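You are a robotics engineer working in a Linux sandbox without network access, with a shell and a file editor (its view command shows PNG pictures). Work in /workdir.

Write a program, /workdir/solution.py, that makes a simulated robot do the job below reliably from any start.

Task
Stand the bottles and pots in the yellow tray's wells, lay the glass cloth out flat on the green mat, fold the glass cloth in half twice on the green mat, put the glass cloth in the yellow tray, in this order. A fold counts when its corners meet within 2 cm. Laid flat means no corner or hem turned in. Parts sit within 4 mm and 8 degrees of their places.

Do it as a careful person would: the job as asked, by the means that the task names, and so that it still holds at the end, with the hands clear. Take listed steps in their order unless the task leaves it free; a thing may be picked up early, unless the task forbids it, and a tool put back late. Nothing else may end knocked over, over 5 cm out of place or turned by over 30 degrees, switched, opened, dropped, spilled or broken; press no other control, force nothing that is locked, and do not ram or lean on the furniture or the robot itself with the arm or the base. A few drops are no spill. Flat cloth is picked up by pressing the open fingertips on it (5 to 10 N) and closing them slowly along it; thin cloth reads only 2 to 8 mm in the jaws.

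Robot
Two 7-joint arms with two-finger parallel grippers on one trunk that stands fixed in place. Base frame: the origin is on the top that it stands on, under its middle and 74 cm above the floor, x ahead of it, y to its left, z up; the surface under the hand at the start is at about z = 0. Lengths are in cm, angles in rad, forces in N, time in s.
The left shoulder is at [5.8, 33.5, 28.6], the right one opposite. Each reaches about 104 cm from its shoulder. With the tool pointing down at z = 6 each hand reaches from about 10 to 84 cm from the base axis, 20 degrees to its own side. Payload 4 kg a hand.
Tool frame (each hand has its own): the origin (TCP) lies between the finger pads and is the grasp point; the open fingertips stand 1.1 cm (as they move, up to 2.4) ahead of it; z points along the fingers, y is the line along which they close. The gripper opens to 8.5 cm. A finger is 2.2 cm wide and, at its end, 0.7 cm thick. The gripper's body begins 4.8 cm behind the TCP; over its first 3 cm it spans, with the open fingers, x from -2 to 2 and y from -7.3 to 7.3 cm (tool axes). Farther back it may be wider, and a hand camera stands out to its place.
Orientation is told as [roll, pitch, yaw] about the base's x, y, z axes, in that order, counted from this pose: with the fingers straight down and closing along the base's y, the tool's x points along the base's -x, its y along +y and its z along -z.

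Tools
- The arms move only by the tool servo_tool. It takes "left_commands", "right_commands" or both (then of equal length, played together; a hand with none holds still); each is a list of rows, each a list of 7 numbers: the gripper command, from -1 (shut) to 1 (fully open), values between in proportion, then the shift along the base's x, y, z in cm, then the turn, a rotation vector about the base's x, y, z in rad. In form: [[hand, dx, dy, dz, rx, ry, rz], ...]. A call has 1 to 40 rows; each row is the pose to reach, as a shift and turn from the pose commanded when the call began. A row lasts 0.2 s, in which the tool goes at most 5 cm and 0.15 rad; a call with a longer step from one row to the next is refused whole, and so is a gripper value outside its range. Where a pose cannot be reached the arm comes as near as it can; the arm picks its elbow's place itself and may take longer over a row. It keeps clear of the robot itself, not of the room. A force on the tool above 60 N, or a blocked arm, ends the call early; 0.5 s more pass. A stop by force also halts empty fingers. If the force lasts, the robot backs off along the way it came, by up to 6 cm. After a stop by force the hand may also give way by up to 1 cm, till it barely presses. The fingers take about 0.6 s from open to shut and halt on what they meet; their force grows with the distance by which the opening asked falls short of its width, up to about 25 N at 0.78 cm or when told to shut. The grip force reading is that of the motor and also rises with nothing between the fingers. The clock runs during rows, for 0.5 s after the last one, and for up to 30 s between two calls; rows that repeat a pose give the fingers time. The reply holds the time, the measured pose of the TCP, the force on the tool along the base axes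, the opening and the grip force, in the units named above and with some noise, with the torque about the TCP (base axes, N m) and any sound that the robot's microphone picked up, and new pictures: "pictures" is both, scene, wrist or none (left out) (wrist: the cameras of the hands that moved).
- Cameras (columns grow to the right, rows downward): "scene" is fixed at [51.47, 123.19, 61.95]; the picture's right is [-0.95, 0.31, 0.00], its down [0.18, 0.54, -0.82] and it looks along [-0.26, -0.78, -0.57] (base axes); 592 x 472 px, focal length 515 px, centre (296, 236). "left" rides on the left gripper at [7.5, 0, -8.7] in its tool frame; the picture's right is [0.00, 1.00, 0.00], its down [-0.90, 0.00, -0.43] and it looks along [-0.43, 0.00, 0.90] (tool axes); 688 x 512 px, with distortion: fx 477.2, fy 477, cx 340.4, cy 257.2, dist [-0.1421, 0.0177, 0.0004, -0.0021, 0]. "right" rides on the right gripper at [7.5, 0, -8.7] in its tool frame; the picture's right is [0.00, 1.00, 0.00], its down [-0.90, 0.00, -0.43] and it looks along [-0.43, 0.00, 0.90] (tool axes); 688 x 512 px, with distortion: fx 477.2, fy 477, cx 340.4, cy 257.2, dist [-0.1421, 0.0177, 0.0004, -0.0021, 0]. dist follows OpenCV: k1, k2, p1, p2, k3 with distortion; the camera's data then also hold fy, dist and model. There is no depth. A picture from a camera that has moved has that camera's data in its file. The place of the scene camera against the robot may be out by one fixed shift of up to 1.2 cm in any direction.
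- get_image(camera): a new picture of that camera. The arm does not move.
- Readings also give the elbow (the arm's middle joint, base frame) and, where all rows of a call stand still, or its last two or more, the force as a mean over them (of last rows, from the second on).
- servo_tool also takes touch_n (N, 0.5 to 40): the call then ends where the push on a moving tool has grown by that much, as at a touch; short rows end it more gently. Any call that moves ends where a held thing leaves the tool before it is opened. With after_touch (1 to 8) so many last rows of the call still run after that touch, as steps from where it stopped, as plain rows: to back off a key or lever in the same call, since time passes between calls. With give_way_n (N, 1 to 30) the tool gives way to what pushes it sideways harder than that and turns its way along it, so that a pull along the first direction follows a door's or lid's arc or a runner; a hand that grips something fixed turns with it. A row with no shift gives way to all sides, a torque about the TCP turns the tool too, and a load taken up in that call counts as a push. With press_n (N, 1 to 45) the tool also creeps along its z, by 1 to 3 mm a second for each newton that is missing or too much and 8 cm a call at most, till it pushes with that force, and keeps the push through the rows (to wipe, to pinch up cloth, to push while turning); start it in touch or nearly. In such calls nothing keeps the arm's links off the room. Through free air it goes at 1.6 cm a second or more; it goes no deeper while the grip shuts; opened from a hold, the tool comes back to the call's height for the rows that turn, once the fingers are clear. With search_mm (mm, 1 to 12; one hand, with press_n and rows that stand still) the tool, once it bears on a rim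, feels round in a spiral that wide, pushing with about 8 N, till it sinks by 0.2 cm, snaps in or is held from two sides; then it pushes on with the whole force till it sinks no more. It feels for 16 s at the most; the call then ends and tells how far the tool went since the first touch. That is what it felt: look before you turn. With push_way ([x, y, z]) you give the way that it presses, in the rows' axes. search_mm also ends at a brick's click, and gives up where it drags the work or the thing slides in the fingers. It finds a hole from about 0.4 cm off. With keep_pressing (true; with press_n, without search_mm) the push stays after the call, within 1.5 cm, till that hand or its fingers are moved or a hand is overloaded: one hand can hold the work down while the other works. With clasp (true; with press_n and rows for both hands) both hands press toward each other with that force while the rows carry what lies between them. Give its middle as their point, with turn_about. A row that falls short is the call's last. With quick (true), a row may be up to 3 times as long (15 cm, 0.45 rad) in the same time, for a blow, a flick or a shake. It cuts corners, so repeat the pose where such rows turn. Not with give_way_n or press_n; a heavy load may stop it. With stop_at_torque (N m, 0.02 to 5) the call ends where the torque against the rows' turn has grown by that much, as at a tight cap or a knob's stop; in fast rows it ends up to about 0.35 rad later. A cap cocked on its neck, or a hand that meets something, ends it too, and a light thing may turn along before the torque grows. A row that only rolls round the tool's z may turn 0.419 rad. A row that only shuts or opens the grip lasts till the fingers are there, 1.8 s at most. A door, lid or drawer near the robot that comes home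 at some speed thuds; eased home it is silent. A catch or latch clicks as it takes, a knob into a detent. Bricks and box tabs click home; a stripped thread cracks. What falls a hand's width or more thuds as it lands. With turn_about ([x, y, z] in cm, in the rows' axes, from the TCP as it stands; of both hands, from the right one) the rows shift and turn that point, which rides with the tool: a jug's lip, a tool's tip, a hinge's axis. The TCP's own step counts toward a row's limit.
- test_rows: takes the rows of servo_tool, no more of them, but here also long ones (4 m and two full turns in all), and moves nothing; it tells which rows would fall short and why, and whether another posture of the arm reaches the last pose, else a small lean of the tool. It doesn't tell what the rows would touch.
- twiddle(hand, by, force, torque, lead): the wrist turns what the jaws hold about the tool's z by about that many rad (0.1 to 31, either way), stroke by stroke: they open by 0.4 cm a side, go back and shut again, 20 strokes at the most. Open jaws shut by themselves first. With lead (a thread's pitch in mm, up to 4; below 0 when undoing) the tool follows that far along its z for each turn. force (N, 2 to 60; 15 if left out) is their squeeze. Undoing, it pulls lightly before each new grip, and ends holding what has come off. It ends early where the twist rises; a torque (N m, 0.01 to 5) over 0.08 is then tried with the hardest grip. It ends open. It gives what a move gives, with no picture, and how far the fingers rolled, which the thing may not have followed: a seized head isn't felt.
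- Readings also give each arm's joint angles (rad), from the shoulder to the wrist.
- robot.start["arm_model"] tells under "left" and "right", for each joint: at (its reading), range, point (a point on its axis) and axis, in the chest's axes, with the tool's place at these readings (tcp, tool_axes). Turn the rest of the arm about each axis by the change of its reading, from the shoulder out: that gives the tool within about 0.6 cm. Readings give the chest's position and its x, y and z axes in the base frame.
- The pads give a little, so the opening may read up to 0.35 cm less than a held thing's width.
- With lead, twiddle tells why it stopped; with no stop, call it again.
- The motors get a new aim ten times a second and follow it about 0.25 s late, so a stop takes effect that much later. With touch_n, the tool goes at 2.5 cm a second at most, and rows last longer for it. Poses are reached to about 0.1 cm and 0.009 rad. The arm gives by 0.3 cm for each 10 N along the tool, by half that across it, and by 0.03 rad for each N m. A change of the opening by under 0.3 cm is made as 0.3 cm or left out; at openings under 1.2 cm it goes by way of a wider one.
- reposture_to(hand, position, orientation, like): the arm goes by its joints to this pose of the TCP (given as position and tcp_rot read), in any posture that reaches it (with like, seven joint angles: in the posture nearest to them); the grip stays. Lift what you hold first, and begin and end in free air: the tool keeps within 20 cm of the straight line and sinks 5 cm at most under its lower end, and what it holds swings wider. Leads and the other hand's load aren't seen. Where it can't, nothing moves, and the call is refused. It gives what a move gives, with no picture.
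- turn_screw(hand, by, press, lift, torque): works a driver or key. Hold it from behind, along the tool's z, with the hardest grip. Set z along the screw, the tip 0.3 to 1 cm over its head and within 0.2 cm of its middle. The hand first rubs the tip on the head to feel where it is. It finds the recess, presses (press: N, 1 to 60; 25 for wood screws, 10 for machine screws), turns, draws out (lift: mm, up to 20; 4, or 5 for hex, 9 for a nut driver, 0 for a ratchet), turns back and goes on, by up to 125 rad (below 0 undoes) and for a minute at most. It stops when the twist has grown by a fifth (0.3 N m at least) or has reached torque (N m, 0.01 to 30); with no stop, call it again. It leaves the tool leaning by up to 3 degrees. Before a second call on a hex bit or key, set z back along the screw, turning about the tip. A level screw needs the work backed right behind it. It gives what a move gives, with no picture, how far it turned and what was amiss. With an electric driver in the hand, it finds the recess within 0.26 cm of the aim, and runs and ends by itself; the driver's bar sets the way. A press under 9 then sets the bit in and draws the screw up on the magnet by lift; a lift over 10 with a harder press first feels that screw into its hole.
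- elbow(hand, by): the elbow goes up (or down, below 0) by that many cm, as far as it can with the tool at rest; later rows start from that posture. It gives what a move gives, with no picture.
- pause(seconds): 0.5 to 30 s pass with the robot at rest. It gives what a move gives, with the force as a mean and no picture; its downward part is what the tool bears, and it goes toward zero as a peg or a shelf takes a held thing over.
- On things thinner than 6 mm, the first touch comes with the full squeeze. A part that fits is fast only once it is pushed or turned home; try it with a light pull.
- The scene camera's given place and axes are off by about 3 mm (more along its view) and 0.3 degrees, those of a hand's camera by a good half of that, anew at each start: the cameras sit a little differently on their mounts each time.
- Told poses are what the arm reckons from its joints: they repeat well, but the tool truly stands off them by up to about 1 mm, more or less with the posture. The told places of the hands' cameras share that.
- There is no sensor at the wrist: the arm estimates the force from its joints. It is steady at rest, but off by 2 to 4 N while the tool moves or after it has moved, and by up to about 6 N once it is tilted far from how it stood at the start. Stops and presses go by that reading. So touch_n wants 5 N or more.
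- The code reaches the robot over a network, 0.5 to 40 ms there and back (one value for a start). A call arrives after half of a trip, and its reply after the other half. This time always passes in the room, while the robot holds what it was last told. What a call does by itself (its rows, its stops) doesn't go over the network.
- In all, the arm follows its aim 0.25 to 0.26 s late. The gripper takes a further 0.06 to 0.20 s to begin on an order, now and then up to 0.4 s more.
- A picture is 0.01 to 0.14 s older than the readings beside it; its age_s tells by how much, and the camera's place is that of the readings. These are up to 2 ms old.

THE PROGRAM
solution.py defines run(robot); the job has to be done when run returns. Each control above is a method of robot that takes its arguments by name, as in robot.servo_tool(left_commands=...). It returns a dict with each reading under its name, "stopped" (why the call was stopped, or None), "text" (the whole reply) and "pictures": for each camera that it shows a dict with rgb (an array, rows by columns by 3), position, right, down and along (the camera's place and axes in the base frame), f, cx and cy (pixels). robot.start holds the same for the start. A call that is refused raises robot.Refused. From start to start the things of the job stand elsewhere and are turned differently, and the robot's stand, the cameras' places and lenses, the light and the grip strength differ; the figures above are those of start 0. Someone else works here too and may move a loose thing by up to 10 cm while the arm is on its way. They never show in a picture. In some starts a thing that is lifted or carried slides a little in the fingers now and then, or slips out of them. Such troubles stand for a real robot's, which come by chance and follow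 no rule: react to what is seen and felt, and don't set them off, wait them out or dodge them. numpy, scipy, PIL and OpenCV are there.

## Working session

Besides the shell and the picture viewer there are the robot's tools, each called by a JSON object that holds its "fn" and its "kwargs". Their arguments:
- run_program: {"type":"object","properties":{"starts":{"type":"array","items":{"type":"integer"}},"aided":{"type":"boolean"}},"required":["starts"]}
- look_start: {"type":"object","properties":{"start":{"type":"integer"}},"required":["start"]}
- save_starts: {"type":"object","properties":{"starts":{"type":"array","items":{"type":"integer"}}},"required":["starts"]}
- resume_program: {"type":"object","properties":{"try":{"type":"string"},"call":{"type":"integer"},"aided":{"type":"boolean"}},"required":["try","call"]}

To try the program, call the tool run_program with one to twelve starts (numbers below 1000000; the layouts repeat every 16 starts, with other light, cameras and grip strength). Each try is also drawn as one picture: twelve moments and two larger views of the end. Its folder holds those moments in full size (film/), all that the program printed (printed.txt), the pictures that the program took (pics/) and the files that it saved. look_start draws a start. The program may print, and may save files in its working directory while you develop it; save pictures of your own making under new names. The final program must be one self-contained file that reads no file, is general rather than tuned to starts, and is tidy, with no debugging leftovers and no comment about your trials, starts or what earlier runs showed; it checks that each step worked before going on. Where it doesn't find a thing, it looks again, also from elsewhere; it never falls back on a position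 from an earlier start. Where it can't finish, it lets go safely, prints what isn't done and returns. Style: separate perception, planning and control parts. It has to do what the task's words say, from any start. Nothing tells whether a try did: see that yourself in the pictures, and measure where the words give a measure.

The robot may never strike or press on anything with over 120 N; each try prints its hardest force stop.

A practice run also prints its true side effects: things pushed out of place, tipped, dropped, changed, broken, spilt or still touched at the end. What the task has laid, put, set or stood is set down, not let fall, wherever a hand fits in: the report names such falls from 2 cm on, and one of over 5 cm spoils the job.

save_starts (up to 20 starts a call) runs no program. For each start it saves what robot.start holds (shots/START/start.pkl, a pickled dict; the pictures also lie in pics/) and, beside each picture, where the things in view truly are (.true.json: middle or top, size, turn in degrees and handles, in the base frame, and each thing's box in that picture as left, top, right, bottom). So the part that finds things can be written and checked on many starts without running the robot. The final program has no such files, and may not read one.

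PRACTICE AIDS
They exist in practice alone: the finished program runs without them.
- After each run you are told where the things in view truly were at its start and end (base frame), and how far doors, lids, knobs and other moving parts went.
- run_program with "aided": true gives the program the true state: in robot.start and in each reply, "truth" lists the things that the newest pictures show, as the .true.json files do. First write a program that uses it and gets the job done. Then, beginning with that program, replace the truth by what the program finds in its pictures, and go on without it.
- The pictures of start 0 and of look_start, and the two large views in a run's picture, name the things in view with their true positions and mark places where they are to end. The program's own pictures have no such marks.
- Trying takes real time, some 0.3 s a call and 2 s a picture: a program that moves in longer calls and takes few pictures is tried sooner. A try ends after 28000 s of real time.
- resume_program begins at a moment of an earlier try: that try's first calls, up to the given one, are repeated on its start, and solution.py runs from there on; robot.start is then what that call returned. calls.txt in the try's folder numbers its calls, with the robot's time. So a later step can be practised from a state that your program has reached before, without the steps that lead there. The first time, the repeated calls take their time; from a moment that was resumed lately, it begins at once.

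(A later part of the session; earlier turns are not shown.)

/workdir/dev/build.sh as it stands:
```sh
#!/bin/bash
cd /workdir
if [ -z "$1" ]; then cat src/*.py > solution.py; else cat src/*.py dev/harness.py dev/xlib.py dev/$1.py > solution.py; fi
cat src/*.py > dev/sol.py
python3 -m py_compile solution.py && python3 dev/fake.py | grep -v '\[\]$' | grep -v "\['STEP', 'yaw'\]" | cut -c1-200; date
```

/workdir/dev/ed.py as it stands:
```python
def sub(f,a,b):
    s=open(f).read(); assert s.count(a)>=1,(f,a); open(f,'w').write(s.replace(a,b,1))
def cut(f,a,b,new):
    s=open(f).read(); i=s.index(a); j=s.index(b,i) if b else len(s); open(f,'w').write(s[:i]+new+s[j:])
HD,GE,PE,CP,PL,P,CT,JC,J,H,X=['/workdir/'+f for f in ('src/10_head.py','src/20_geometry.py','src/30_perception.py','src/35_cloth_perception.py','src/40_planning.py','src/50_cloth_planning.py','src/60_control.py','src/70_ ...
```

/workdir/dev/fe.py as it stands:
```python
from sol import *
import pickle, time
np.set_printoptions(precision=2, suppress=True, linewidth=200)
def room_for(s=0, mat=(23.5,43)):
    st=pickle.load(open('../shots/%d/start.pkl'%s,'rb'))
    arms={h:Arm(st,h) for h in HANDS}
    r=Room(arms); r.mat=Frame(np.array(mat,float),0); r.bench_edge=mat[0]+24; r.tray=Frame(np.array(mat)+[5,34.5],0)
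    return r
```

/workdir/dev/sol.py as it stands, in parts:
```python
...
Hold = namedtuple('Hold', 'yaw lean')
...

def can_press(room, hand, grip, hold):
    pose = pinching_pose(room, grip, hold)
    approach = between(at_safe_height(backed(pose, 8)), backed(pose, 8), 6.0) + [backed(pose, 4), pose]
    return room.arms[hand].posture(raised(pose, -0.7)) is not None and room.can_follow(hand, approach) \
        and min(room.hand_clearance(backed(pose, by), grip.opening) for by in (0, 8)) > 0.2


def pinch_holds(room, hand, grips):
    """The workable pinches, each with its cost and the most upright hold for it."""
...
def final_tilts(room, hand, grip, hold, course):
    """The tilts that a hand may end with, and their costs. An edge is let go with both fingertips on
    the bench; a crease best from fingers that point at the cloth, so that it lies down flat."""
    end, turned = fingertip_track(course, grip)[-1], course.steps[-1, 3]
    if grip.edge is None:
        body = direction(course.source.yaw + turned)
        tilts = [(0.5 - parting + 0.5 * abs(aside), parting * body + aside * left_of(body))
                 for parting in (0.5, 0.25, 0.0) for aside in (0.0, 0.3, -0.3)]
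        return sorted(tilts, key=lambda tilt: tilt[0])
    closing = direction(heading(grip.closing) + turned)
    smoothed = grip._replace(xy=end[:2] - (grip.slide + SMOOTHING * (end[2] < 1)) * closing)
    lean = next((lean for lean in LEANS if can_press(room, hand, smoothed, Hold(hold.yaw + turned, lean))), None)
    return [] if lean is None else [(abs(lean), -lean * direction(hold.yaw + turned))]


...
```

```bash
cd /workdir/dev; python3 - <<'E'
from ed import *
sub(P,"def can_press(room, hand, grip, hold):","def can_press(room, hand, grip, hold, spare=0.2):")
sub(P,"for by in (0, 8)) > 0.2\n\n\ndef pinch_holds","for by in (0, 8)) > spare\n\n\ndef pinch_holds")
sub(P,"can_press(room, hand, smoothed, Hold(hold.yaw + turned, lean))), None)","can_press(room, hand, smoothed, Hold(hold.yaw + turned, lean), -0.2)), None)")
E
cd ..; cat src/*.py > dev/sol.py; cd dev; python3 e7.py
```

```text
(23.5, 43)
   hem [14.1 41. ] 0.00 {'l': '[19.64 -8.42] c1.84 lean0.00 end[0. 0.]', 'r': '[46.59 -0.75] c2.66 lean0.00 end[-0.17  0.17]'} 3.3s
   again [12.6 39. ] 0.00 {'r': '[17.11 27.09] c0.84 lean-0.25 end[-0.17  0.17]', 'l': '[15.79 53.59] c-0.74 lean-0.25 end[-0.17 -0.17]'} 1.3s
   f1 [28.9 39. ] 0.00 {'r': '[30.37 27.62] c0.05 lean0.00 end[0.47 0.28]', 'l': '[29.03 54.38] c0.05 lean0.00 end[ 0.47 -0.28]'} 0.7s
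   f2 [34.3 39.9] -1.57 {'l': '[36.2  39.02] c-1.54 lean0.00 end[ 0.   -0.48]'} 0.1s
   stow [32.1  80.05] -1.57 {'l': '[34.12 39.75] c-1.54 lean0.00 end[0. 0.]'} 0.1s
(23.5, 38)
   hem [12.6 36.5] 0.00 {'r': '[ 21.25 -13.59] c1.09 lean-0.25 end[0. 0.]', 'l': '[13.41 11.75] c-0.49 lean0.25 end[-0.17 -0.17]'} 3.4s
   again [12.6 36.5] 0.00 {'r': '[15.61 22.59] c0.84 lean0.00 end[0. 0.]', 'l': '[14.29 49.09] c-0.74 lean-0.25 end[-0.17 -0.17]'} 1.2s
   f1 [28.9 36.5] 0.00 {'r': '[28.87 23.12] c0.05 lean0.00 end[ 0.48 -0.  ]', 'l': '[27.53 49.88] c0.05 lean0.00 end[ 0.47 -0.28]'} 0.7s
   f2 [34.3 34.9] -1.57 {'l': '[36.2  36.52] c-1.54 lean0.00 end[ 0.   -0.48]'} 0.1s
   stow [32.1  75.05] -1.57 {'l': '[34.12 34.75] c-1.54 lean0.00 end[0. 0.]'} 0.1s
(23.5, 33)
   hem [12.6 34. ] 0.00 {'r': '[ 20.52 -18.36] c1.44 lean-0.25 end[0. 0.]', 'l': '[13.41  6.75] c-0.49 lean0.00 end[-0.17 -0.17]'} 2.5s
   again [12.6 34. ] 0.00 {'r': '[15.61 20.09] c0.84 lean0.00 end[0. 0.]', 'l': '[14.29 46.59] c-0.74 lean-0.45 end[-0.17 -0.17]'} 1.0s
   f1 [28.9 34. ] 0.00 {'r': '[28.87 20.62] c0.05 lean0.00 end[ 0.48 -0.  ]', 'l': '[27.53 47.38] c0.05 lean0.00 end[ 0.24 -0.29]'} 0.9s
   f2 [34.3 29.9] -1.57 {'l': '[36.2  34.02] c-1.54 lean0.00 end[ 0.   -0.48]'} 0.1s
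   stow [32.1  70.05] -1.57 {'l': '[34.12 29.75] c-1.54 lean0.00 end[0. 0.]'} 0.1s
(18.5, 38)
   hem [11.52 36.5 ] 0.00 {'r': '[ 21.25 -13.59] c1.09 lean-0.25 end[0. 0.]', 'l': '[13.41 11.75] c-0.49 lean0.25 end[-0.17 -0.17]'} 3.1s
   again [11.52 36.5 ] 0.00 {'r': '[14.53 22.59] c0.84 lean0.00 end[0. 0.]', 'l': '[13.2  49.09] c-0.74 lean-0.25 end[-0.17 -0.17]'} 1.2s
   f1 [23.9 36.5] 0.00 {'r': '[27.79 23.12] c0.05 lean0.00 end[0.47 0.28]', 'l': '[26.45 49.88] c0.05 lean0.00 end[ 0.47 -0.28]'} 0.8s
   f2 [29.3 34.9] -1.57 {'l': '[31.2  36.52] c-1.54 lean0.00 end[ 0.   -0.48]'} 0.1s
   stow [27.1  75.05] -1.57 {'l': '[29.12 34.75] c-1.54 lean-0.25 end[0. 0.]'} 0.1s
```

```bash
cd /workdir; : > dev/queue_q; dev/build.sh t_var
```

```text
unused: ['do_cloth', 'filmed', 'scene', 'side_camera', 'tb']
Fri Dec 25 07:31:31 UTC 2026
```

{"fn": "run_program", "kwargs": {"starts": [0,1,2,3,4,5,6,7,8,9,10,11], "aided": true}}

```text
start 0: the program ran to its end; ended at 986 s after 444 calls; force stops 0; side effects: none; picture: runs/039_start0/film.png
truly, at the start (base frame, cm): resin bottle middle [4.3, 13.6, 4.1], turned 131.0 degrees; hardener bottle middle [0.7, 56.9, 3.3], turned 13.0 degrees; pigment pot middle [11.6, 15.8, 2.1], turned -127.0 degrees; gel coat pot middle [5.5, 73.2, 2.4], turned -13.0 degrees; glass cloth middle [31.0, 5.8, 2.0], its own corners [[25.6, 0.7, 0.9], [28.2, 13.8, 0.1], [24.0, 10.5, 3.4], [41.3, -0.9, 0.1]], 27% lying open; green mat top [23.5, 43.0, 0.3], turned -90.0 degrees; yellow tray top [32.1, 77.5, 0.4], turned -90.0 degrees; yellow tray middle [28.5, 77.5, 1.2], turned 90.0 degrees; shackle pack middle [28.5, -15.0, 0.8], turned 5.0 degrees
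truly, at the end (base frame, cm): resin bottle middle [17.7, 69.5, 4.5], turned -151.0 degrees; hardener bottle middle [17.7, 74.4, 3.7], turned 73.0 degrees; pigment pot middle [17.8, 78.9, 2.5], turned 22.0 degrees; gel coat pot middle [17.8, 84.7, 2.8], turned -28.0 degrees; glass cloth middle [20.7, 12.0, 1.0], its own corners [[18.2, 32.3, 0.6], [23.2, 16.9, 0.1], [21.9, -0.3, 2.4], [27.1, 7.9, 1.6]], 35% lying open; green mat top [23.5, 43.0, 0.3], turned -90.0 degrees; yellow tray top [32.1, 77.2, 0.4], turned -91.0 degrees; shackle pack middle [28.5, -15.0, 0.8], turned 5.0 degrees; brown mailer right inner wall middle [32.0, -26.6, 0.2], turned to 0.0 degrees (shut 90.0, open 0.0); brown mailer right back ear middle [23.6, -34.6, 0.2], turned to 0.0 degrees (shut 90.0, open 0.0); brown mailer right lid wing middle [15.0, -35.5, 0.2], turned to 0.0 degrees (shut 90.0, open 0.0); brown mailer right outer wall middle [32.0, -33.5, 0.2], turned to -0.0 degrees (shut 90.0, open 0.0); repair kit leaflet middle [-12.4, 46.0, 13.3], turned 90.0 degrees; brown mailer right front ear middle [40.4, -34.6, 0.2], turned to -0.0 degrees (shut 90.0, open 0.0); brown mailer lid middle [15.0, -46.0, 0.2], turned to -0.0 degrees (shut 90.0, open 0.0)
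truly, parts that move: brown mailer right front ear turns from 90 (shut) to 0 (open) degrees: -0 at the start, -0 to -0 on the way, -0 at the end; brown mailer right inner wall turns from 90 (shut) to 0 (open) degrees: 0 at the start, 0 to 0 on the way, 0 at the end; brown mailer right wall top turns from 90 (shut) to 0 (open) degrees: 0 at the start, 0 to 0 on the way, 0 at the end; brown mailer right outer wall turns from 90 (shut) to 0 (open) degrees: -0 at the start, -0 to -0 on the way, -0 at the end; brown mailer right back ear turns from 90 (shut) to 0 (open) degrees: 0 at the start, 0 to 0 on the way, 0 at the end; brown mailer back wall turns from 90 (shut) to 0 (open) degrees: -0 at the start, -0 to -0 on the way, -0 at the end; brown mailer right lid wing turns from 90 (shut) to 0 (open) degrees: 0 at the start, 0 to 0 on the way, 0 at the end; brown mailer lid turns from 90 (shut) to 0 (open) degrees: -0 at the start, -0 to -0 on the way, -0 at the end

start 1: the program ran to its end; ended at 999 s after 456 calls; force stops 0; side effects: none; picture: runs/039_start1/film.png
truly, at the start (base frame, cm): resin bottle middle [14.8, 6.8, 4.1], turned -178.0 degrees; hardener bottle middle [5.7, 73.2, 3.3], turned -74.0 degrees; pigment pot middle [15.4, 0.3, 2.1], turned -79.0 degrees; gel coat pot middle [3.6, 65.6, 2.4], turned -173.0 degrees; glass cloth middle [33.6, 1.9, 2.0], its own corners [[30.5, -3.0, 1.8], [30.4, 8.2, 1.0], [27.1, 5.4, 2.8], [44.3, -7.6, 0.2]], 25% lying open; green mat top [23.5, 38.0, 0.3], turned -90.0 degrees; yellow tray top [32.1, 72.5, 0.4], turned -90.0 degrees; yellow tray middle [28.5, 72.5, 1.2], turned 90.0 degrees; shackle pack middle [28.5, -20.0, 0.8], turned 5.0 degrees
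truly, at the end (base frame, cm): resin bottle middle [18.1, 64.1, 4.5], turned -27.0 degrees; hardener bottle middle [18.0, 68.9, 3.7], turned -92.0 degrees; pigment pot middle [17.9, 73.3, 2.5], turned 67.0 degrees; gel coat pot middle [17.8, 79.2, 2.8], turned 176.0 degrees; glass cloth middle [21.2, 2.0, 0.7], its own corners [[14.8, 9.5, 0.6], [17.4, 7.7, 0.1], [19.3, -13.4, 0.1], [32.2, -8.9, 2.4]], 39% lying open; green mat top [23.5, 38.0, 0.3], turned -90.0 degrees; yellow tray top [32.3, 72.0, 0.4], turned -89.0 degrees; shackle pack middle [28.5, -20.0, 0.8], turned 5.0 degrees; repair kit leaflet middle [-12.6, 46.0, 13.3], turned 92.0 degrees
truly, parts that move: brown mailer right outer wall turns from 90 (shut) to 0 (open) degrees: -0 at the start, -0 to -0 on the way, -0 at the end; brown mailer right wall top turns from 90 (shut) to 0 (open) degrees: 0 at the start, 0 to 0 on the way, 0 at the end; brown mailer right inner wall turns from 90 (shut) to 0 (open) degrees: 0 at the start, 0 to 0 on the way, 0 at the end; brown mailer right back ear turns from 90 (shut) to 0 (open) degrees: 0 at the start, 0 to 0 on the way, 0 at the end; brown mailer right lid wing turns from 90 (shut) to 0 (open) degrees: 0 at the start, 0 to 0 on the way, 0 at the end; brown mailer lid turns from 90 (shut) to 0 (open) degrees: -0 at the start, -0 to -0 on the way, -0 at the end; brown mailer tuck flap turns from 90 (shut) to 0 (open) degrees: -0 at the start, -0 to -0 on the way, -0 at the end; brown mailer right front ear turns from 90 (shut) to 0 (open) degrees: -0 at the start, -0 to -0 on the way, -0 at the end

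start 2: the program ran to its end; ended at 956 s after 446 calls; force stops 0; side effects: none; picture: runs/039_start2/film.png
truly, at the start (base frame, cm): resin bottle middle [13.8, 9.3, 4.1], turned -88.0 degrees; hardener bottle middle [3.1, 69.5, 3.3], turned -111.0 degrees; pigment pot middle [7.8, 8.1, 2.1], turned -157.0 degrees; gel coat pot middle [1.6, 77.3, 2.4], turned -120.0 degrees; glass cloth middle [27.0, 3.9, 1.7], its own corners [[19.3, 1.9, 2.7], [23.3, 13.7, 0.3], [24.7, 9.7, 1.8], [35.5, -8.6, 0.1]], 29% lying open; green mat top [23.5, 43.0, 0.3], turned -90.0 degrees; yellow tray top [32.1, 77.5, 0.4], turned -90.0 degrees; shackle pack middle [28.5, -15.0, 0.8], turned 5.0 degrees; brown mailer right inner wall middle [32.0, -26.6, 0.2], turned to 0.0 degrees (shut 90.0, open 0.0); yellow tray middle [28.5, 77.5, 1.2], turned 90.0 degrees; brown mailer right wall top middle [32.0, -30.0, 0.2], turned to 0.0 degrees (shut 90.0, open 0.0)
truly, at the end (base frame, cm): resin bottle middle [18.1, 69.5, 4.5], turned 15.0 degrees; hardener bottle middle [18.1, 74.5, 3.7], turned -126.0 degrees; pigment pot middle [18.1, 79.0, 2.5], turned 22.0 degrees; gel coat pot middle [18.1, 84.8, 2.8], turned -135.0 degrees; glass cloth middle [32.5, 20.7, 1.0], its own corners [[29.6, 42.9, 1.0], [42.6, 20.9, 1.1], [32.1, 4.0, 0.2], [32.9, 21.0, 0.1]], 42% lying open; green mat top [23.5, 43.0, 0.3], turned -90.0 degrees; yellow tray top [32.5, 77.4, 0.4], turned -90.0 degrees; brown mailer front wall middle [40.5, -46.0, 0.2], turned to 0.0 degrees (shut 90.0, open 0.0); brown mailer middle [32.0, -46.0, 0.2], turned 90.0 degrees; brown mailer right front ear middle [40.4, -34.6, 0.2], turned to -0.0 degrees (shut 90.0, open 0.0); brown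 mailer left front ear middle [40.4, -57.4, 0.2], turned to -0.0 degrees (shut 90.0, open 0.0); brown mailer right outer wall middle [32.0, -33.5, 0.2], turned to -0.0 degrees (shut 90.0, open 0.0); brown mailer back wall middle [23.4, -46.0, 0.2], turned to -0.0 degrees (shut 90.0, open 0.0); brown mailer left outer wall middle [32.0, -58.5, 0.2], turned to -0.0 degrees (shut 90.0, open 0.0); brown mailer right wall top middle [32.0, -30.0, 0.2], turned to 0.0 degrees (shut 90.0, open 0.0); brown mailer right back ear middle [23.6, -34.6, 0.2], turned to 0.0 degrees (shut 90.0, open 0.0)
truly, parts that move: brown mailer right inner wall turns from 90 (shut) to 0 (open) degrees: 0 at the start, 0 to 0 on the way, 0 at the end; brown mailer right wall top turns from 90 (shut) to 0 (open) degrees: 0 at the start, 0 to 0 on the way, 0 at the end; brown mailer right front ear turns from 90 (shut) to 0 (open) degrees: -0 at the start, -0 to -0 on the way, -0 at the end; brown mailer right outer wall turns from 90 (shut) to 0 (open) degrees: -0 at the start, -0 to -0 on the way, -0 at the end; brown mailer front wall turns from 90 (shut) to 0 (open) degrees: 0 at the start, 0 to 0 on the way, 0 at the end; brown mailer right back ear turns from 90 (shut) to 0 (open) degrees: 0 at the start, 0 to 0 on the way, 0 at the end; brown mailer back wall turns from 90 (shut) to 0 (open) degrees: -0 at the start, -0 to -0 on the way, -0 at the end; brown mailer left front ear turns from 90 (shut) to 0 (open) degrees: -0 at the start, -0 to -0 on the way, -0 at the end

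start 3: the program ran to its end; ended at 944 s after 418 calls; force stops 0; side effects: none; picture: runs/039_start3/film.png
truly, at the start (base frame, cm): resin bottle middle [8.4, 17.4, 4.1], turned 27.0 degrees; hardener bottle middle [8.4, 80.3, 3.3], turned -158.0 degrees; pigment pot middle [7.2, 8.8, 2.1], turned -90.0 degrees; gel coat pot middle [6.5, 71.9, 2.4], turned 96.0 degrees; glass cloth middle [32.7, 0.8, 1.8], its own corners [[25.9, -3.9, 0.1], [28.5, 6.7, 1.3], [24.4, 4.7, 2.7], [43.7, -3.9, 0.1]], 29% lying open; yellow tray top [32.1, 77.5, 0.4], turned -90.0 degrees; shackle pack middle [28.5, -15.0, 0.8], turned 5.0 degrees; yellow tray middle [28.5, 77.5, 1.2], turned 90.0 degrees; brown mailer right inner wall middle [32.0, -26.6, 0.2], turned to 0.0 degrees (shut 90.0, open 0.0)
truly, at the end (base frame, cm): resin bottle middle [17.4, 70.0, 4.5], turned 173.0 degrees; hardener bottle middle [17.7, 74.9, 3.7], turned -176.0 degrees; pigment pot middle [17.9, 79.3, 2.5], turned -17.0 degrees; gel coat pot middle [18.4, 85.2, 2.8], turned 82.0 degrees; glass cloth middle [28.5, 35.4, 0.5], its own corners [[14.2, 18.5, 0.1], [44.9, 21.8, 1.2], [42.2, 51.9, 1.4], [12.4, 48.7, 1.7]], 98% lying open; green mat top [23.5, 43.0, 0.3], turned -90.0 degrees; yellow tray top [32.2, 76.8, 0.4], turned -94.0 degrees; repair kit leaflet middle [-11.9, 53.3, 13.3], turned 87.0 degrees; yellow tray middle [28.7, 77.0, 1.2], turned 86.0 degrees; shackle pack middle [28.5, -15.0, 0.8], turned 5.0 degrees
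truly, parts that move: brown mailer right inner wall turns from 90 (shut) to 0 (open) degrees: 0 at the start, 0 to 0 on the way, 0 at the end; brown mailer right front ear turns from 90 (shut) to 0 (open) degrees: -0 at the start, -0 to -0 on the way, -0 at the end; brown mailer front wall turns from 90 (shut) to 0 (open) degrees: 0 at the start, 0 to 0 on the way, 0 at the end; brown mailer back wall turns from 90 (shut) to 0 (open) degrees: -0 at the start, -0 to -0 on the way, -0 at the end; brown mailer right lid wing turns from 90 (shut) to 0 (open) degrees: 0 at the start, 0 to 0 on the way, 0 at the end; brown mailer left front ear turns from 90 (shut) to 0 (open) degrees: -0 at the start, -0 to -0 on the way, -0 at the end; brown mailer left outer wall turns from 90 (shut) to 0 (open) degrees: -0 at the start, -0 to -0 on the way, -0 at the end; brown mailer lid turns from 90 (shut) to 0 (open) degrees: -0 at the start, -0 to -0 on the way, -0 at the end

start 4: the program ran to its end; ended at 755 s after 373 calls; force stops 0; side effects: none; picture: runs/039_start4/film.png
truly, at the start (base frame, cm): resin bottle middle [20.3, 8.0, 4.1], turned -17.0 degrees; hardener bottle middle [9.9, 84.8, 3.3], turned 24.0 degrees; pigment pot middle [14.9, 17.2, 2.1], turned -111.0 degrees; gel coat pot middle [1.2, 88.1, 2.4], turned 87.0 degrees; glass cloth middle [31.0, 4.6, 1.5], its own corners [[25.4, -1.8, 1.3], [23.1, 9.2, 0.1], [27.2, 10.6, 0.8], [48.0, -1.9, 0.0]], 41% lying open; green mat top [23.5, 43.0, 0.3], turned -90.0 degrees; yellow tray top [32.1, 77.5, 0.4], turned -90.0 degrees; shackle pack middle [28.5, -15.0, 0.8], turned 5.0 degrees; yellow tray middle [28.5, 77.5, 1.2], turned 90.0 degrees; brown mailer right inner wall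 middle [32.0, -26.6, 0.2], turned to 0.0 degrees (shut 90.0, open 0.0)
truly, at the end (base frame, cm): resin bottle middle [17.3, 69.8, 4.5], turned 115.0 degrees; hardener bottle middle [17.7, 74.6, 3.7], turned 63.0 degrees; pigment pot middle [18.1, 79.2, 2.5], turned 22.0 degrees; gel coat pot middle [18.6, 84.8, 2.8], turned 71.0 degrees; glass cloth middle [28.2, 19.1, 1.0], its own corners [[31.6, -2.4, 0.7], [26.8, 15.0, 0.3], [19.5, 36.0, 3.9], [37.9, 23.2, 4.0]], 50% lying open; green mat top [23.5, 43.0, 0.3], turned -90.0 degrees; yellow tray top [32.2, 76.3, 0.4], turned -95.0 degrees; shackle pack middle [28.5, -15.0, 0.8], turned 5.0 degrees; brown mailer right inner wall middle [32.0, -26.6, 0.2], turned to 0.0 degrees (shut 90.0, open 0.0); repair kit leaflet middle [-10.5, 49.5, 13.3], turned 88.0 degrees; yellow tray middle [28.7, 76.6, 1.2], turned 85.0 degrees
truly, parts that move: brown mailer right inner wall turns from 90 (shut) to 0 (open) degrees: 0 at the start, 0 to 0 on the way, 0 at the end; brown mailer right front ear turns from 90 (shut) to 0 (open) degrees: -0 at the start, -0 to -0 on the way, -0 at the end; brown mailer right outer wall turns from 90 (shut) to 0 (open) degrees: -0 at the start, -0 to -0 on the way, -0 at the end; brown mailer front wall turns from 90 (shut) to 0 (open) degrees: 0 at the start, 0 to 0 on the way, 0 at the end; brown mailer right back ear turns from 90 (shut) to 0 (open) degrees: 0 at the start, 0 to 0 on the way, 0 at the end; brown mailer back wall turns from 90 (shut) to 0 (open) degrees: -0 at the start, -0 to -0 on the way, -0 at the end; brown mailer left front ear turns from 90 (shut) to 0 (open) degrees: -0 at the start, -0 to -0 on the way, -0 at the end; brown mailer left outer wall turns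 from 90 (shut) to 0 (open) degrees: -0 at the start, -0 to -0 on the way, -0 at the end

start 5: the program ran to its end; ended at 907 s after 413 calls; force stops 0; side effects: none; picture: runs/039_start5/film.png
truly, at the start (base frame, cm): resin bottle middle [16.9, 12.1, 4.1], turned 111.0 degrees; hardener bottle middle [8.8, 62.7, 3.3], turned -131.0 degrees; pigment pot middle [7.8, 10.8, 2.1], turned -74.0 degrees; gel coat pot middle [6.8, 78.8, 2.4], turned 139.0 degrees; glass cloth middle [30.2, 3.5, 1.7], its own corners [[26.4, 1.2, 2.8], [26.2, 9.3, 1.5], [26.7, 8.5, 1.8], [39.9, -8.0, 0.1]], 28% lying open; green mat top [23.5, 38.0, 0.3], turned -90.0 degrees; yellow tray top [32.1, 72.5, 0.4], turned -90.0 degrees; shackle pack middle [28.5, -20.0, 0.8], turned 5.0 degrees; yellow tray middle [28.5, 72.5, 1.2], turned 90.0 degrees; brown mailer right inner wall middle [32.0, -31.6, 0.2], turned to 0.0 degrees (shut 90.0, open 0.0)
truly, at the end (base frame, cm): resin bottle middle [17.7, 64.9, 4.5], turned -114.0 degrees; hardener bottle middle [17.7, 69.8, 3.7], turned -116.0 degrees; pigment pot middle [17.6, 74.3, 2.5], turned 16.0 degrees; gel coat pot middle [17.7, 80.0, 2.8], turned 124.0 degrees; glass cloth middle [26.3, 34.9, 0.6], its own corners [[11.0, 50.5, 0.7], [42.0, 49.4, 0.9], [40.9, 19.3, 1.6], [17.4, 25.3, 0.4]], 91% lying open; green mat top [23.5, 38.0, 0.3], turned -90.0 degrees; yellow tray top [32.1, 72.6, 0.4], turned -90.0 degrees; yellow tray middle [28.5, 72.6, 1.2], turned 90.0 degrees
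truly, parts that move: brown mailer right inner wall turns from 90 (shut) to 0 (open) degrees: 0 at the start, 0 to 0 on the way, 0 at the end; brown mailer right outer wall turns from 90 (shut) to 0 (open) degrees: -0 at the start, -0 to -0 on the way, -0 at the end; brown mailer right wall top turns from 90 (shut) to 0 (open) degrees: 0 at the start, 0 to 0 on the way, 0 at the end; brown mailer right back ear turns from 90 (shut) to 0 (open) degrees: 0 at the start, 0 to 0 on the way, 0 at the end; brown mailer right lid wing turns from 90 (shut) to 0 (open) degrees: 0 at the start, 0 to 0 on the way, 0 at the end; brown mailer lid turns from 90 (shut) to 0 (open) degrees: -0 at the start, -0 to -0 on the way, -0 at the end; brown mailer tuck flap turns from 90 (shut) to 0 (open) degrees: -0 at the start, -0 to -0 on the way, -0 at the end; brown mailer right front ear turns from 90 (shut) to 0 (open) degrees: -0 at the start, -0 to -0 on the way, -0 at the end

start 6: the program ran to its end; ended at 869 s after 388 calls; force stops 0; side effects: none; picture: runs/039_start6/film.png
truly, at the start (base frame, cm): resin bottle middle [7.4, 14.0, 4.1], turned 112.0 degrees; hardener bottle middle [6.4, 67.8, 3.3], turned 112.0 degrees; pigment pot middle [17.8, 3.7, 2.1], turned 85.0 degrees; gel coat pot middle [1.9, 78.7, 2.4], turned -9.0 degrees; glass cloth middle [33.0, 5.2, 1.7], its own corners [[26.0, 0.7, 1.6], [27.7, 9.6, 0.1], [26.6, 16.2, 1.0], [47.1, -1.3, 0.1]], 34% lying open; green mat top [23.5, 43.0, 0.3], turned -90.0 degrees; yellow tray top [32.1, 77.5, 0.4], turned -90.0 degrees; shackle pack middle [28.5, -15.0, 0.8], turned 5.0 degrees; brown mailer right inner wall middle [32.0, -26.6, 0.2], turned to 0.0 degrees (shut 90.0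, open 0.0)
truly, at the end (base frame, cm): resin bottle middle [17.7, 69.6, 4.5], turned -98.0 degrees; hardener bottle middle [17.7, 74.6, 3.7], turned 97.0 degrees; pigment pot middle [17.8, 79.0, 2.5], turned -125.0 degrees; gel coat pot middle [17.7, 84.9, 2.8], turned -24.0 degrees; glass cloth middle [29.0, 16.0, 1.1], its own corners [[35.0, -1.4, 1.3], [28.7, 17.0, 0.1], [30.1, 35.9, 0.4], [32.5, 19.9, 0.1]], 39% lying open; green mat top [23.5, 43.0, 0.3], turned -90.0 degrees; yellow tray top [32.1, 77.5, 0.4], turned -90.0 degrees; shackle pack middle [28.5, -15.0, 0.8], turned 5.0 degrees; brown mailer right inner wall middle [32.0, -26.6, 0.2], turned to 0.0 degrees (shut 90.0, open 0.0); brown mailer front wall middle [40.5, -46.0, 0.2], turned to 0.0 degrees (shut 90.0, open 0.0); brown mailer middle [32.0, -46.0, 0.2], turned 90.0 degrees; brown mailer right wall top middle [32.0, -30.0, 0.2], turned to 0.0 degrees (shut 90.0, open 0.0); brown mailer right front ear middle [40.4, -34.6, 0.2], turned to -0.0 degrees (shut 90.0, open 0.0); brown mailer left front ear middle [40.4, -57.4, 0.2], turned to -0.0 degrees (shut 90.0, open 0.0); brown mailer right outer wall middle [32.0, -33.5, 0.2], turned to -0.0 degrees (shut 90.0, open 0.0); brown mailer back wall middle [23.4, -46.0, 0.2], turned to -0.0 degrees (shut 90.0, open 0.0)
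truly, parts that move: brown mailer right inner wall turns from 90 (shut) to 0 (open) degrees: 0 at the start, 0 to 0 on the way, 0 at the end; brown mailer right front ear turns from 90 (shut) to 0 (open) degrees: -0 at the start, -0 to -0 on the way, -0 at the end; brown mailer right outer wall turns from 90 (shut) to 0 (open) degrees: -0 at the start, -0 to -0 on the way, -0 at the end; brown mailer front wall turns from 90 (shut) to 0 (open) degrees: 0 at the start, 0 to 0 on the way, 0 at the end; brown mailer right back ear turns from 90 (shut) to 0 (open) degrees: 0 at the start, 0 to 0 on the way, 0 at the end; brown mailer right lid wing turns from 90 (shut) to 0 (open) degrees: 0 at the start, 0 to 0 on the way, 0 at the end; brown mailer lid turns from 90 (shut) to 0 (open) degrees: -0 at the start, -0 to -0 on the way, -0 at the end; brown mailer right wall top turns from 90 (shut) to 0 (open) degrees: 0 at the start, 0 to 0 on the way, 0 at the end

start 7: the program ran to its end; ended at 1005 s after 464 calls; force stops 0; side effects: none; picture: runs/039_start7/film.png
truly, at the start (base frame, cm): resin bottle middle [16.3, 11.8, 4.1], turned 59.0 degrees; hardener bottle middle [5.5, 68.1, 3.3], turned -22.0 degrees; pigment pot middle [8.4, 2.5, 2.1], turned -38.0 degrees; gel coat pot middle [-1.5, 75.0, 2.4], turned -126.0 degrees; glass cloth middle [33.0, 1.9, 1.8], its own corners [[32.6, -4.1, 0.1], [29.8, 8.6, 0.1], [30.3, 13.4, 4.7], [41.3, -9.7, 0.1]], 26% lying open; green mat top [23.5, 43.0, 0.3], turned -90.0 degrees; yellow tray top [32.1, 77.5, 0.4], turned -90.0 degrees; shackle pack middle [28.5, -15.0, 0.8], turned 5.0 degrees; brown mailer right inner wall middle [32.0, -26.6, 0.2], turned to 0.0 degrees (shut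 90.0, open 0.0); yellow tray middle [28.5, 77.5, 1.2], turned 90.0 degrees
truly, at the end (base frame, cm): resin bottle middle [17.8, 69.6, 4.5], turned -166.0 degrees; hardener bottle middle [17.9, 74.6, 3.7], turned -37.0 degrees; pigment pot middle [17.8, 79.0, 2.5], turned 22.0 degrees; gel coat pot middle [17.9, 84.9, 2.8], turned -149.0 degrees; glass cloth middle [26.8, 40.4, 0.6], its own corners [[43.1, 54.8, 0.5], [16.1, 54.5, 0.4], [13.1, 27.2, 0.4], [40.6, 24.3, 0.4]], 92% lying open; green mat top [23.5, 43.0, 0.3], turned -90.0 degrees; yellow tray top [32.2, 77.5, 0.4], turned -90.0 degrees; yellow tray middle [28.6, 77.5, 1.2], turned 90.0 degrees; repair kit leaflet middle [-12.4, 46.0, 13.3], turned 90.0 degrees; shackle pack middle [28.5, -15.0, 0.8], turned 5.0 degrees
truly, parts that move: brown mailer right inner wall turns from 90 (shut) to 0 (open) degrees: 0 at the start, 0 to 0 on the way, 0 at the end; brown mailer right front ear turns from 90 (shut) to 0 (open) degrees: -0 at the start, -0 to -0 on the way, -0 at the end; brown mailer right outer wall turns from 90 (shut) to 0 (open) degrees: -0 at the start, -0 to -0 on the way, -0 at the end; brown mailer front wall turns from 90 (shut) to 0 (open) degrees: 0 at the start, 0 to 0 on the way, 0 at the end; brown mailer right lid wing turns from 90 (shut) to 0 (open) degrees: 0 at the start, 0 to 0 on the way, 0 at the end; brown mailer left front ear turns from 90 (shut) to 0 (open) degrees: -0 at the start, -0 to -0 on the way, -0 at the end; brown mailer left outer wall turns from 90 (shut) to 0 (open) degrees: -0 at the start, -0 to -0 on the way, -0 at the end; brown mailer left inner wall turns from 90 (shut) to 0 (open) degrees: 0 at the start, 0 to 0 on the way, 0 at the end

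start 8: the program ran to its end; ended at 1013 s after 444 calls; force stops 0; side effects: none; picture: runs/039_start8/film.png
truly, at the start (base frame, cm): resin bottle middle [11.9, 6.4, 4.1], turned -32.0 degrees; hardener bottle middle [2.3, 62.8, 3.3], turned 168.0 degrees; pigment pot middle [11.1, -7.1, 2.1], turned -35.0 degrees; gel coat pot middle [3.3, 73.3, 2.4], turned 174.0 degrees; glass cloth middle [31.3, -8.6, 2.0], its own corners [[29.1, -13.3, 0.4], [26.6, -1.1, 0.1], [24.0, -1.6, 2.0], [42.7, -14.5, 0.1]], 25% lying open; green mat top [23.5, 33.0, 0.3], turned -90.0 degrees; yellow tray top [32.1, 67.5, 0.4], turned -90.0 degrees; yellow tray middle [28.5, 67.5, 1.2], turned 90.0 degrees; shackle pack middle [28.5, -25.0, 0.8], turned 5.0 degrees
truly, at the end (base frame, cm): resin bottle middle [18.0, 59.3, 4.5], turned 106.0 degrees; hardener bottle middle [18.0, 64.3, 3.7], turned 154.0 degrees; pigment pot middle [18.0, 68.8, 2.5], turned 24.0 degrees; gel coat pot middle [17.9, 74.5, 2.8], turned 159.0 degrees; glass cloth middle [23.4, 3.5, 0.6], its own corners [[19.4, 23.4, 2.8], [28.0, 6.6, 0.3], [19.4, -17.7, 2.3], [39.1, 2.2, 0.1]], 59% lying open; green mat top [23.5, 33.0, 0.3], turned -90.0 degrees; yellow tray top [32.3, 67.3, 0.4], turned -90.0 degrees; shackle pack middle [28.5, -25.0, 0.8], turned 5.0 degrees; brown mailer right inner wall middle [32.0, -36.6, 0.2], turned to 0.0 degrees (shut 90.0, open 0.0); brown mailer right wall top middle [32.0, -40.0, 0.2], turned to 0.0 degrees (shut 90.0, open 0.0); brown mailer right back ear middle [23.6, -44.6, 0.2], turned to 0.0 degrees (shut 90.0, open 0.0); brown mailer right outer wall middle [32.0, -43.5, 0.2], turned to -0.0 degrees (shut 90.0, open 0.0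); repair kit leaflet middle [-12.2, 29.6, 13.3], turned 89.0 degrees; brown mailer right front ear middle [40.4, -44.6, 0.2], turned to -0.0 degrees (shut 90.0, open 0.0); brown mailer back wall middle [23.4, -56.0, 0.2], turned to -0.0 degrees (shut 90.0, open 0.0); brown mailer lid middle [15.0, -56.0, 0.2], turned to -0.0 degrees (shut 90.0, open 0.0)
truly, parts that move: brown mailer right front ear turns from 90 (shut) to 0 (open) degrees: -0 at the start, -0 to -0 on the way, -0 at the end; brown mailer right outer wall turns from 90 (shut) to 0 (open) degrees: -0 at the start, -0 to -0 on the way, -0 at the end; brown mailer right wall top turns from 90 (shut) to 0 (open) degrees: 0 at the start, 0 to 0 on the way, 0 at the end; brown mailer right inner wall turns from 90 (shut) to 0 (open) degrees: 0 at the start, 0 to 0 on the way, 0 at the end; brown mailer front wall turns from 90 (shut) to 0 (open) degrees: 0 at the start, 0 to 0 on the way, 0 at the end; brown mailer right back ear turns from 90 (shut) to 0 (open) degrees: 0 at the start, 0 to 0 on the way, 0 at the end; brown mailer back wall turns from 90 (shut) to 0 (open) degrees: -0 at the start, -0 to -0 on the way, -0 at the end; brown mailer right lid wing turns from 90 (shut) to 0 (open) degrees: 0 at the start, 0 to 0 on the way, 0 at the end

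start 9: the program ran to its end; ended at 957 s after 427 calls; force stops 0; side effects: none; picture: runs/039_start9/film.png
truly, at the start (base frame, cm): resin bottle middle [19.7, 11.0, 4.1], turned 160.0 degrees; hardener bottle middle [4.2, 72.3, 3.3], turned -115.0 degrees; pigment pot middle [13.6, 3.0, 2.1], turned 119.0 degrees; gel coat pot middle [-2.3, 85.7, 2.4], turned -148.0 degrees; glass cloth middle [31.0, 3.0, 2.1], its own corners [[28.8, -0.8, 1.7], [27.5, 9.9, 0.1], [23.3, 6.0, 2.4], [41.3, -3.6, 0.1]], 23% lying open; green mat top [23.5, 43.0, 0.3], turned -90.0 degrees; yellow tray top [32.1, 77.5, 0.4], turned -90.0 degrees; yellow tray middle [28.5, 77.5, 1.2], turned 90.0 degrees; shackle pack middle [28.5, -15.0, 0.8], turned 5.0 degrees; brown mailer right inner wall middle [32.0, -26.6, 0.2], turned to 0.0 degrees (shut 90.0, open 0.0)
truly, at the end (base frame, cm): resin bottle middle [18.1, 69.7, 4.5], turned -66.0 degrees; hardener bottle middle [18.1, 74.7, 3.7], turned -116.0 degrees; pigment pot middle [18.2, 79.1, 2.5], turned -62.0 degrees; gel coat pot middle [18.2, 85.0, 2.8], turned -178.0 degrees; glass cloth middle [30.4, 16.2, 0.9], its own corners [[47.6, 21.6, 0.1], [31.5, 33.1, 0.4], [28.5, 12.4, 0.1], [31.2, -4.1, 0.1]], 68% lying open; green mat top [23.5, 43.0, 0.3], turned -90.0 degrees; yellow tray top [32.5, 77.5, 0.4], turned -90.0 degrees; shackle pack middle [28.5, -15.0, 0.8], turned 5.0 degrees; brown mailer right inner wall middle [32.0, -26.6, 0.2], turned to 0.0 degrees (shut 90.0, open 0.0); brown mailer front wall middle [40.5, -46.0, 0.2], turned to 0.0 degrees (shut 90.0, open 0.0); brown mailer middle [32.0, -46.0, 0.2], turned 90.0 degrees; brown mailer right wall top middle [32.0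, -30.0, 0.2], turned to 0.0 degrees (shut 90.0, open 0.0); brown mailer right front ear middle [40.4, -34.6, 0.2], turned to -0.0 degrees (shut 90.0, open 0.0); brown mailer left front ear middle [40.4, -57.4, 0.2], turned to -0.0 degrees (shut 90.0, open 0.0); brown mailer right outer wall middle [32.0, -33.5, 0.2], turned to -0.0 degrees (shut 90.0, open 0.0); brown mailer back wall middle [23.4, -46.0, 0.2], turned to -0.0 degrees (shut 90.0, open 0.0)
truly, parts that move: brown mailer right inner wall turns from 90 (shut) to 0 (open) degrees: 0 at the start, 0 to 0 on the way, 0 at the end; brown mailer right front ear turns from 90 (shut) to 0 (open) degrees: -0 at the start, -0 to -0 on the way, -0 at the end; brown mailer right wall top turns from 90 (shut) to 0 (open) degrees: 0 at the start, 0 to 0 on the way, 0 at the end; brown mailer right outer wall turns from 90 (shut) to 0 (open) degrees: -0 at the start, -0 to -0 on the way, -0 at the end; brown mailer front wall turns from 90 (shut) to 0 (open) degrees: 0 at the start, 0 to 0 on the way, 0 at the end; brown mailer back wall turns from 90 (shut) to 0 (open) degrees: -0 at the start, -0 to -0 on the way, -0 at the end; brown mailer left front ear turns from 90 (shut) to 0 (open) degrees: -0 at the start, -0 to -0 on the way, -0 at the end; brown mailer left outer wall turns from 90 (shut) to 0 (open) degrees: -0 at the start, -0 to -0 on the way, -0 at the end

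start 10: the program ran to its end; ended at 1044 s after 460 calls; force stops 0; side effects: none; picture: runs/039_start10/film.png
truly, at the start (base frame, cm): resin bottle middle [5.9, 11.5, 4.1], turned -166.0 degrees; hardener bottle middle [2.1, 68.6, 3.3], turned -91.0 degrees; pigment pot middle [8.2, -1.4, 2.1], turned -117.0 degrees; gel coat pot middle [0.6, 76.5, 2.4], turned 42.0 degrees; glass cloth middle [26.4, 0.5, 2.3], its own corners [[24.6, -4.8, 0.5], [25.6, 6.6, 0.1], [19.8, 4.3, 3.9], [36.8, -10.2, 0.1]], 24% lying open; green mat top [18.5, 38.0, 0.3], turned -90.0 degrees; yellow tray top [27.1, 72.5, 0.4], turned -90.0 degrees; shackle pack middle [23.5, -20.0, 0.8], turned 5.0 degrees
truly, at the end (base frame, cm): resin bottle middle [12.8, 64.8, 4.5], turned -91.0 degrees; hardener bottle middle [12.8, 69.8, 3.7], turned -106.0 degrees; pigment pot middle [12.8, 74.3, 2.5], turned -26.0 degrees; gel coat pot middle [12.8, 80.1, 2.8], turned 27.0 degrees; glass cloth middle [23.3, 34.8, 0.6], its own corners [[13.1, 50.9, 0.4], [18.3, 20.4, 0.9], [37.4, 27.0, 0.7], [33.7, 44.4, 1.4]], 70% lying open; green mat top [18.5, 38.0, 0.3], turned -90.0 degrees; yellow tray top [27.2, 72.6, 0.4], turned -90.0 degrees; yellow tray middle [23.6, 72.6, 1.2], turned 90.0 degrees; repair kit leaflet middle [-16.0, 43.6, 13.3], turned 86.0 degrees; shackle pack middle [23.5, -20.0, 0.8], turned 5.0 degrees
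truly, parts that move: brown mailer right inner wall turns from 90 (shut) to 0 (open) degrees: 0 at the start, 0 to 0 on the way, 0 at the end; brown mailer right lid wing turns from 90 (shut) to 0 (open) degrees: 0 at the start, 0 to 0 on the way, 0 at the end; brown mailer lid turns from 90 (shut) to 0 (open) degrees: -0 at the start, -0 to -0 on the way, -0 at the end; brown mailer left lid wing turns from 90 (shut) to 0 (open) degrees: 0 at the start, 0 to 0 on the way, 0 at the end; brown mailer right outer wall turns from 90 (shut) to 0 (open) degrees: -0 at the start, -0 to -0 on the way, -0 at the end; brown mailer right wall top turns from 90 (shut) to 0 (open) degrees: 0 at the start, 0 to 0 on the way, 0 at the end; brown mailer right back ear turns from 90 (shut) to 0 (open) degrees: 0 at the start, 0 to 0 on the way, 0 at the end; brown mailer right front ear turns from 90 (shut) to 0 (open) degrees: -0 at the start, -0 to -0 on the way, -0 at the end

start 11: the program ran to its end; ended at 982 s after 449 calls; force stops 0; side effects: none; picture: runs/039_start11/film.png
truly, at the start (base frame, cm): resin bottle middle [2.2, 13.0, 4.1], turned 144.0 degrees; hardener bottle middle [2.0, 65.3, 3.3], turned 77.0 degrees; pigment pot middle [17.8, -5.2, 2.1], turned -151.0 degrees; gel coat pot middle [8.0, 75.4, 2.4], turned 80.0 degrees; glass cloth middle [29.2, 3.0, 1.8], its own corners [[29.3, -3.6, 0.1], [24.1, 11.2, 0.1], [23.5, 7.6, 1.8], [38.2, -7.5, 0.1]], 25% lying open; green mat top [23.5, 43.0, 0.3], turned -90.0 degrees; yellow tray top [32.1, 77.5, 0.4], turned -90.0 degrees; yellow tray middle [28.5, 77.5, 1.2], turned 90.0 degrees; shackle pack middle [28.5, -15.0, 0.8], turned 5.0 degrees; brown mailer right inner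 wall middle [32.0, -26.6, 0.2], turned to 0.0 degrees (shut 90.0, open 0.0)
truly, at the end (base frame, cm): resin bottle middle [18.0, 69.8, 4.5], turned 175.0 degrees; hardener bottle middle [17.9, 74.7, 3.7], turned 136.0 degrees; pigment pot middle [18.0, 79.2, 2.5], turned -1.0 degrees; gel coat pot middle [18.0, 85.1, 2.8], turned 65.0 degrees; glass cloth middle [29.5, 7.7, 0.5], its own corners [[17.3, -9.1, 0.8], [21.1, 11.0, 0.4], [39.7, 26.8, 1.4], [47.4, -3.0, 0.6]], 80% lying open; green mat top [23.5, 43.0, 0.3], turned -90.0 degrees; yellow tray top [32.3, 77.6, 0.4], turned -90.0 degrees; shackle pack middle [28.5, -15.0, 0.8], turned 5.0 degrees; brown mailer right inner wall middle [32.0, -26.6, 0.2], turned to 0.0 degrees (shut 90.0, open 0.0); brown mailer right wall top middle [32.0, -30.0, 0.2], turned to 0.0 degrees (shut 90.0, open 0.0); brown mailer right back ear middle [23.6, -34.6, 0.2], turned to 0.0 degrees (shut 90.0, open 0.0); brown mailer right lid wing middle [15.0, -35.5, 0.2], turned to 0.0 degrees (shut 90.0, open 0.0); brown mailer right front ear middle [40.4, -34.6, 0.2], turned to -0.0 degrees (shut 90.0, open 0.0); brown mailer right outer wall middle [32.0, -33.5, 0.2], turned to -0.0 degrees (shut 90.0, open 0.0); brown mailer lid middle [15.0, -46.0, 0.2], turned to -0.0 degrees (shut 90.0, open 0.0); brown mailer back wall middle [23.4, -46.0, 0.2], turned to -0.0 degrees (shut 90.0, open 0.0)
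truly, parts that move: brown mailer right inner wall turns from 90 (shut) to 0 (open) degrees: 0 at the start, 0 to 0 on the way, 0 at the end; brown mailer right front ear turns from 90 (shut) to 0 (open) degrees: -0 at the start, -0 to -0 on the way, -0 at the end; brown mailer right wall top turns from 90 (shut) to 0 (open) degrees: 0 at the start, 0 to 0 on the way, 0 at the end; brown mailer right outer wall turns from 90 (shut) to 0 (open) degrees: -0 at the start, -0 to -0 on the way, -0 at the end; brown mailer front wall turns from 90 (shut) to 0 (open) degrees: 0 at the start, 0 to 0 on the way, 0 at the end; brown mailer right back ear turns from 90 (shut) to 0 (open) degrees: 0 at the start, 0 to 0 on the way, 0 at the end; brown mailer left front ear turns from 90 (shut) to 0 (open) degrees: -0 at the start, -0 to -0 on the way, -0 at the end; brown mailer back wall turns from 90 (shut) to 0 (open) degrees: -0 at the start, -0 to -0 on the way, -0 at the end
```

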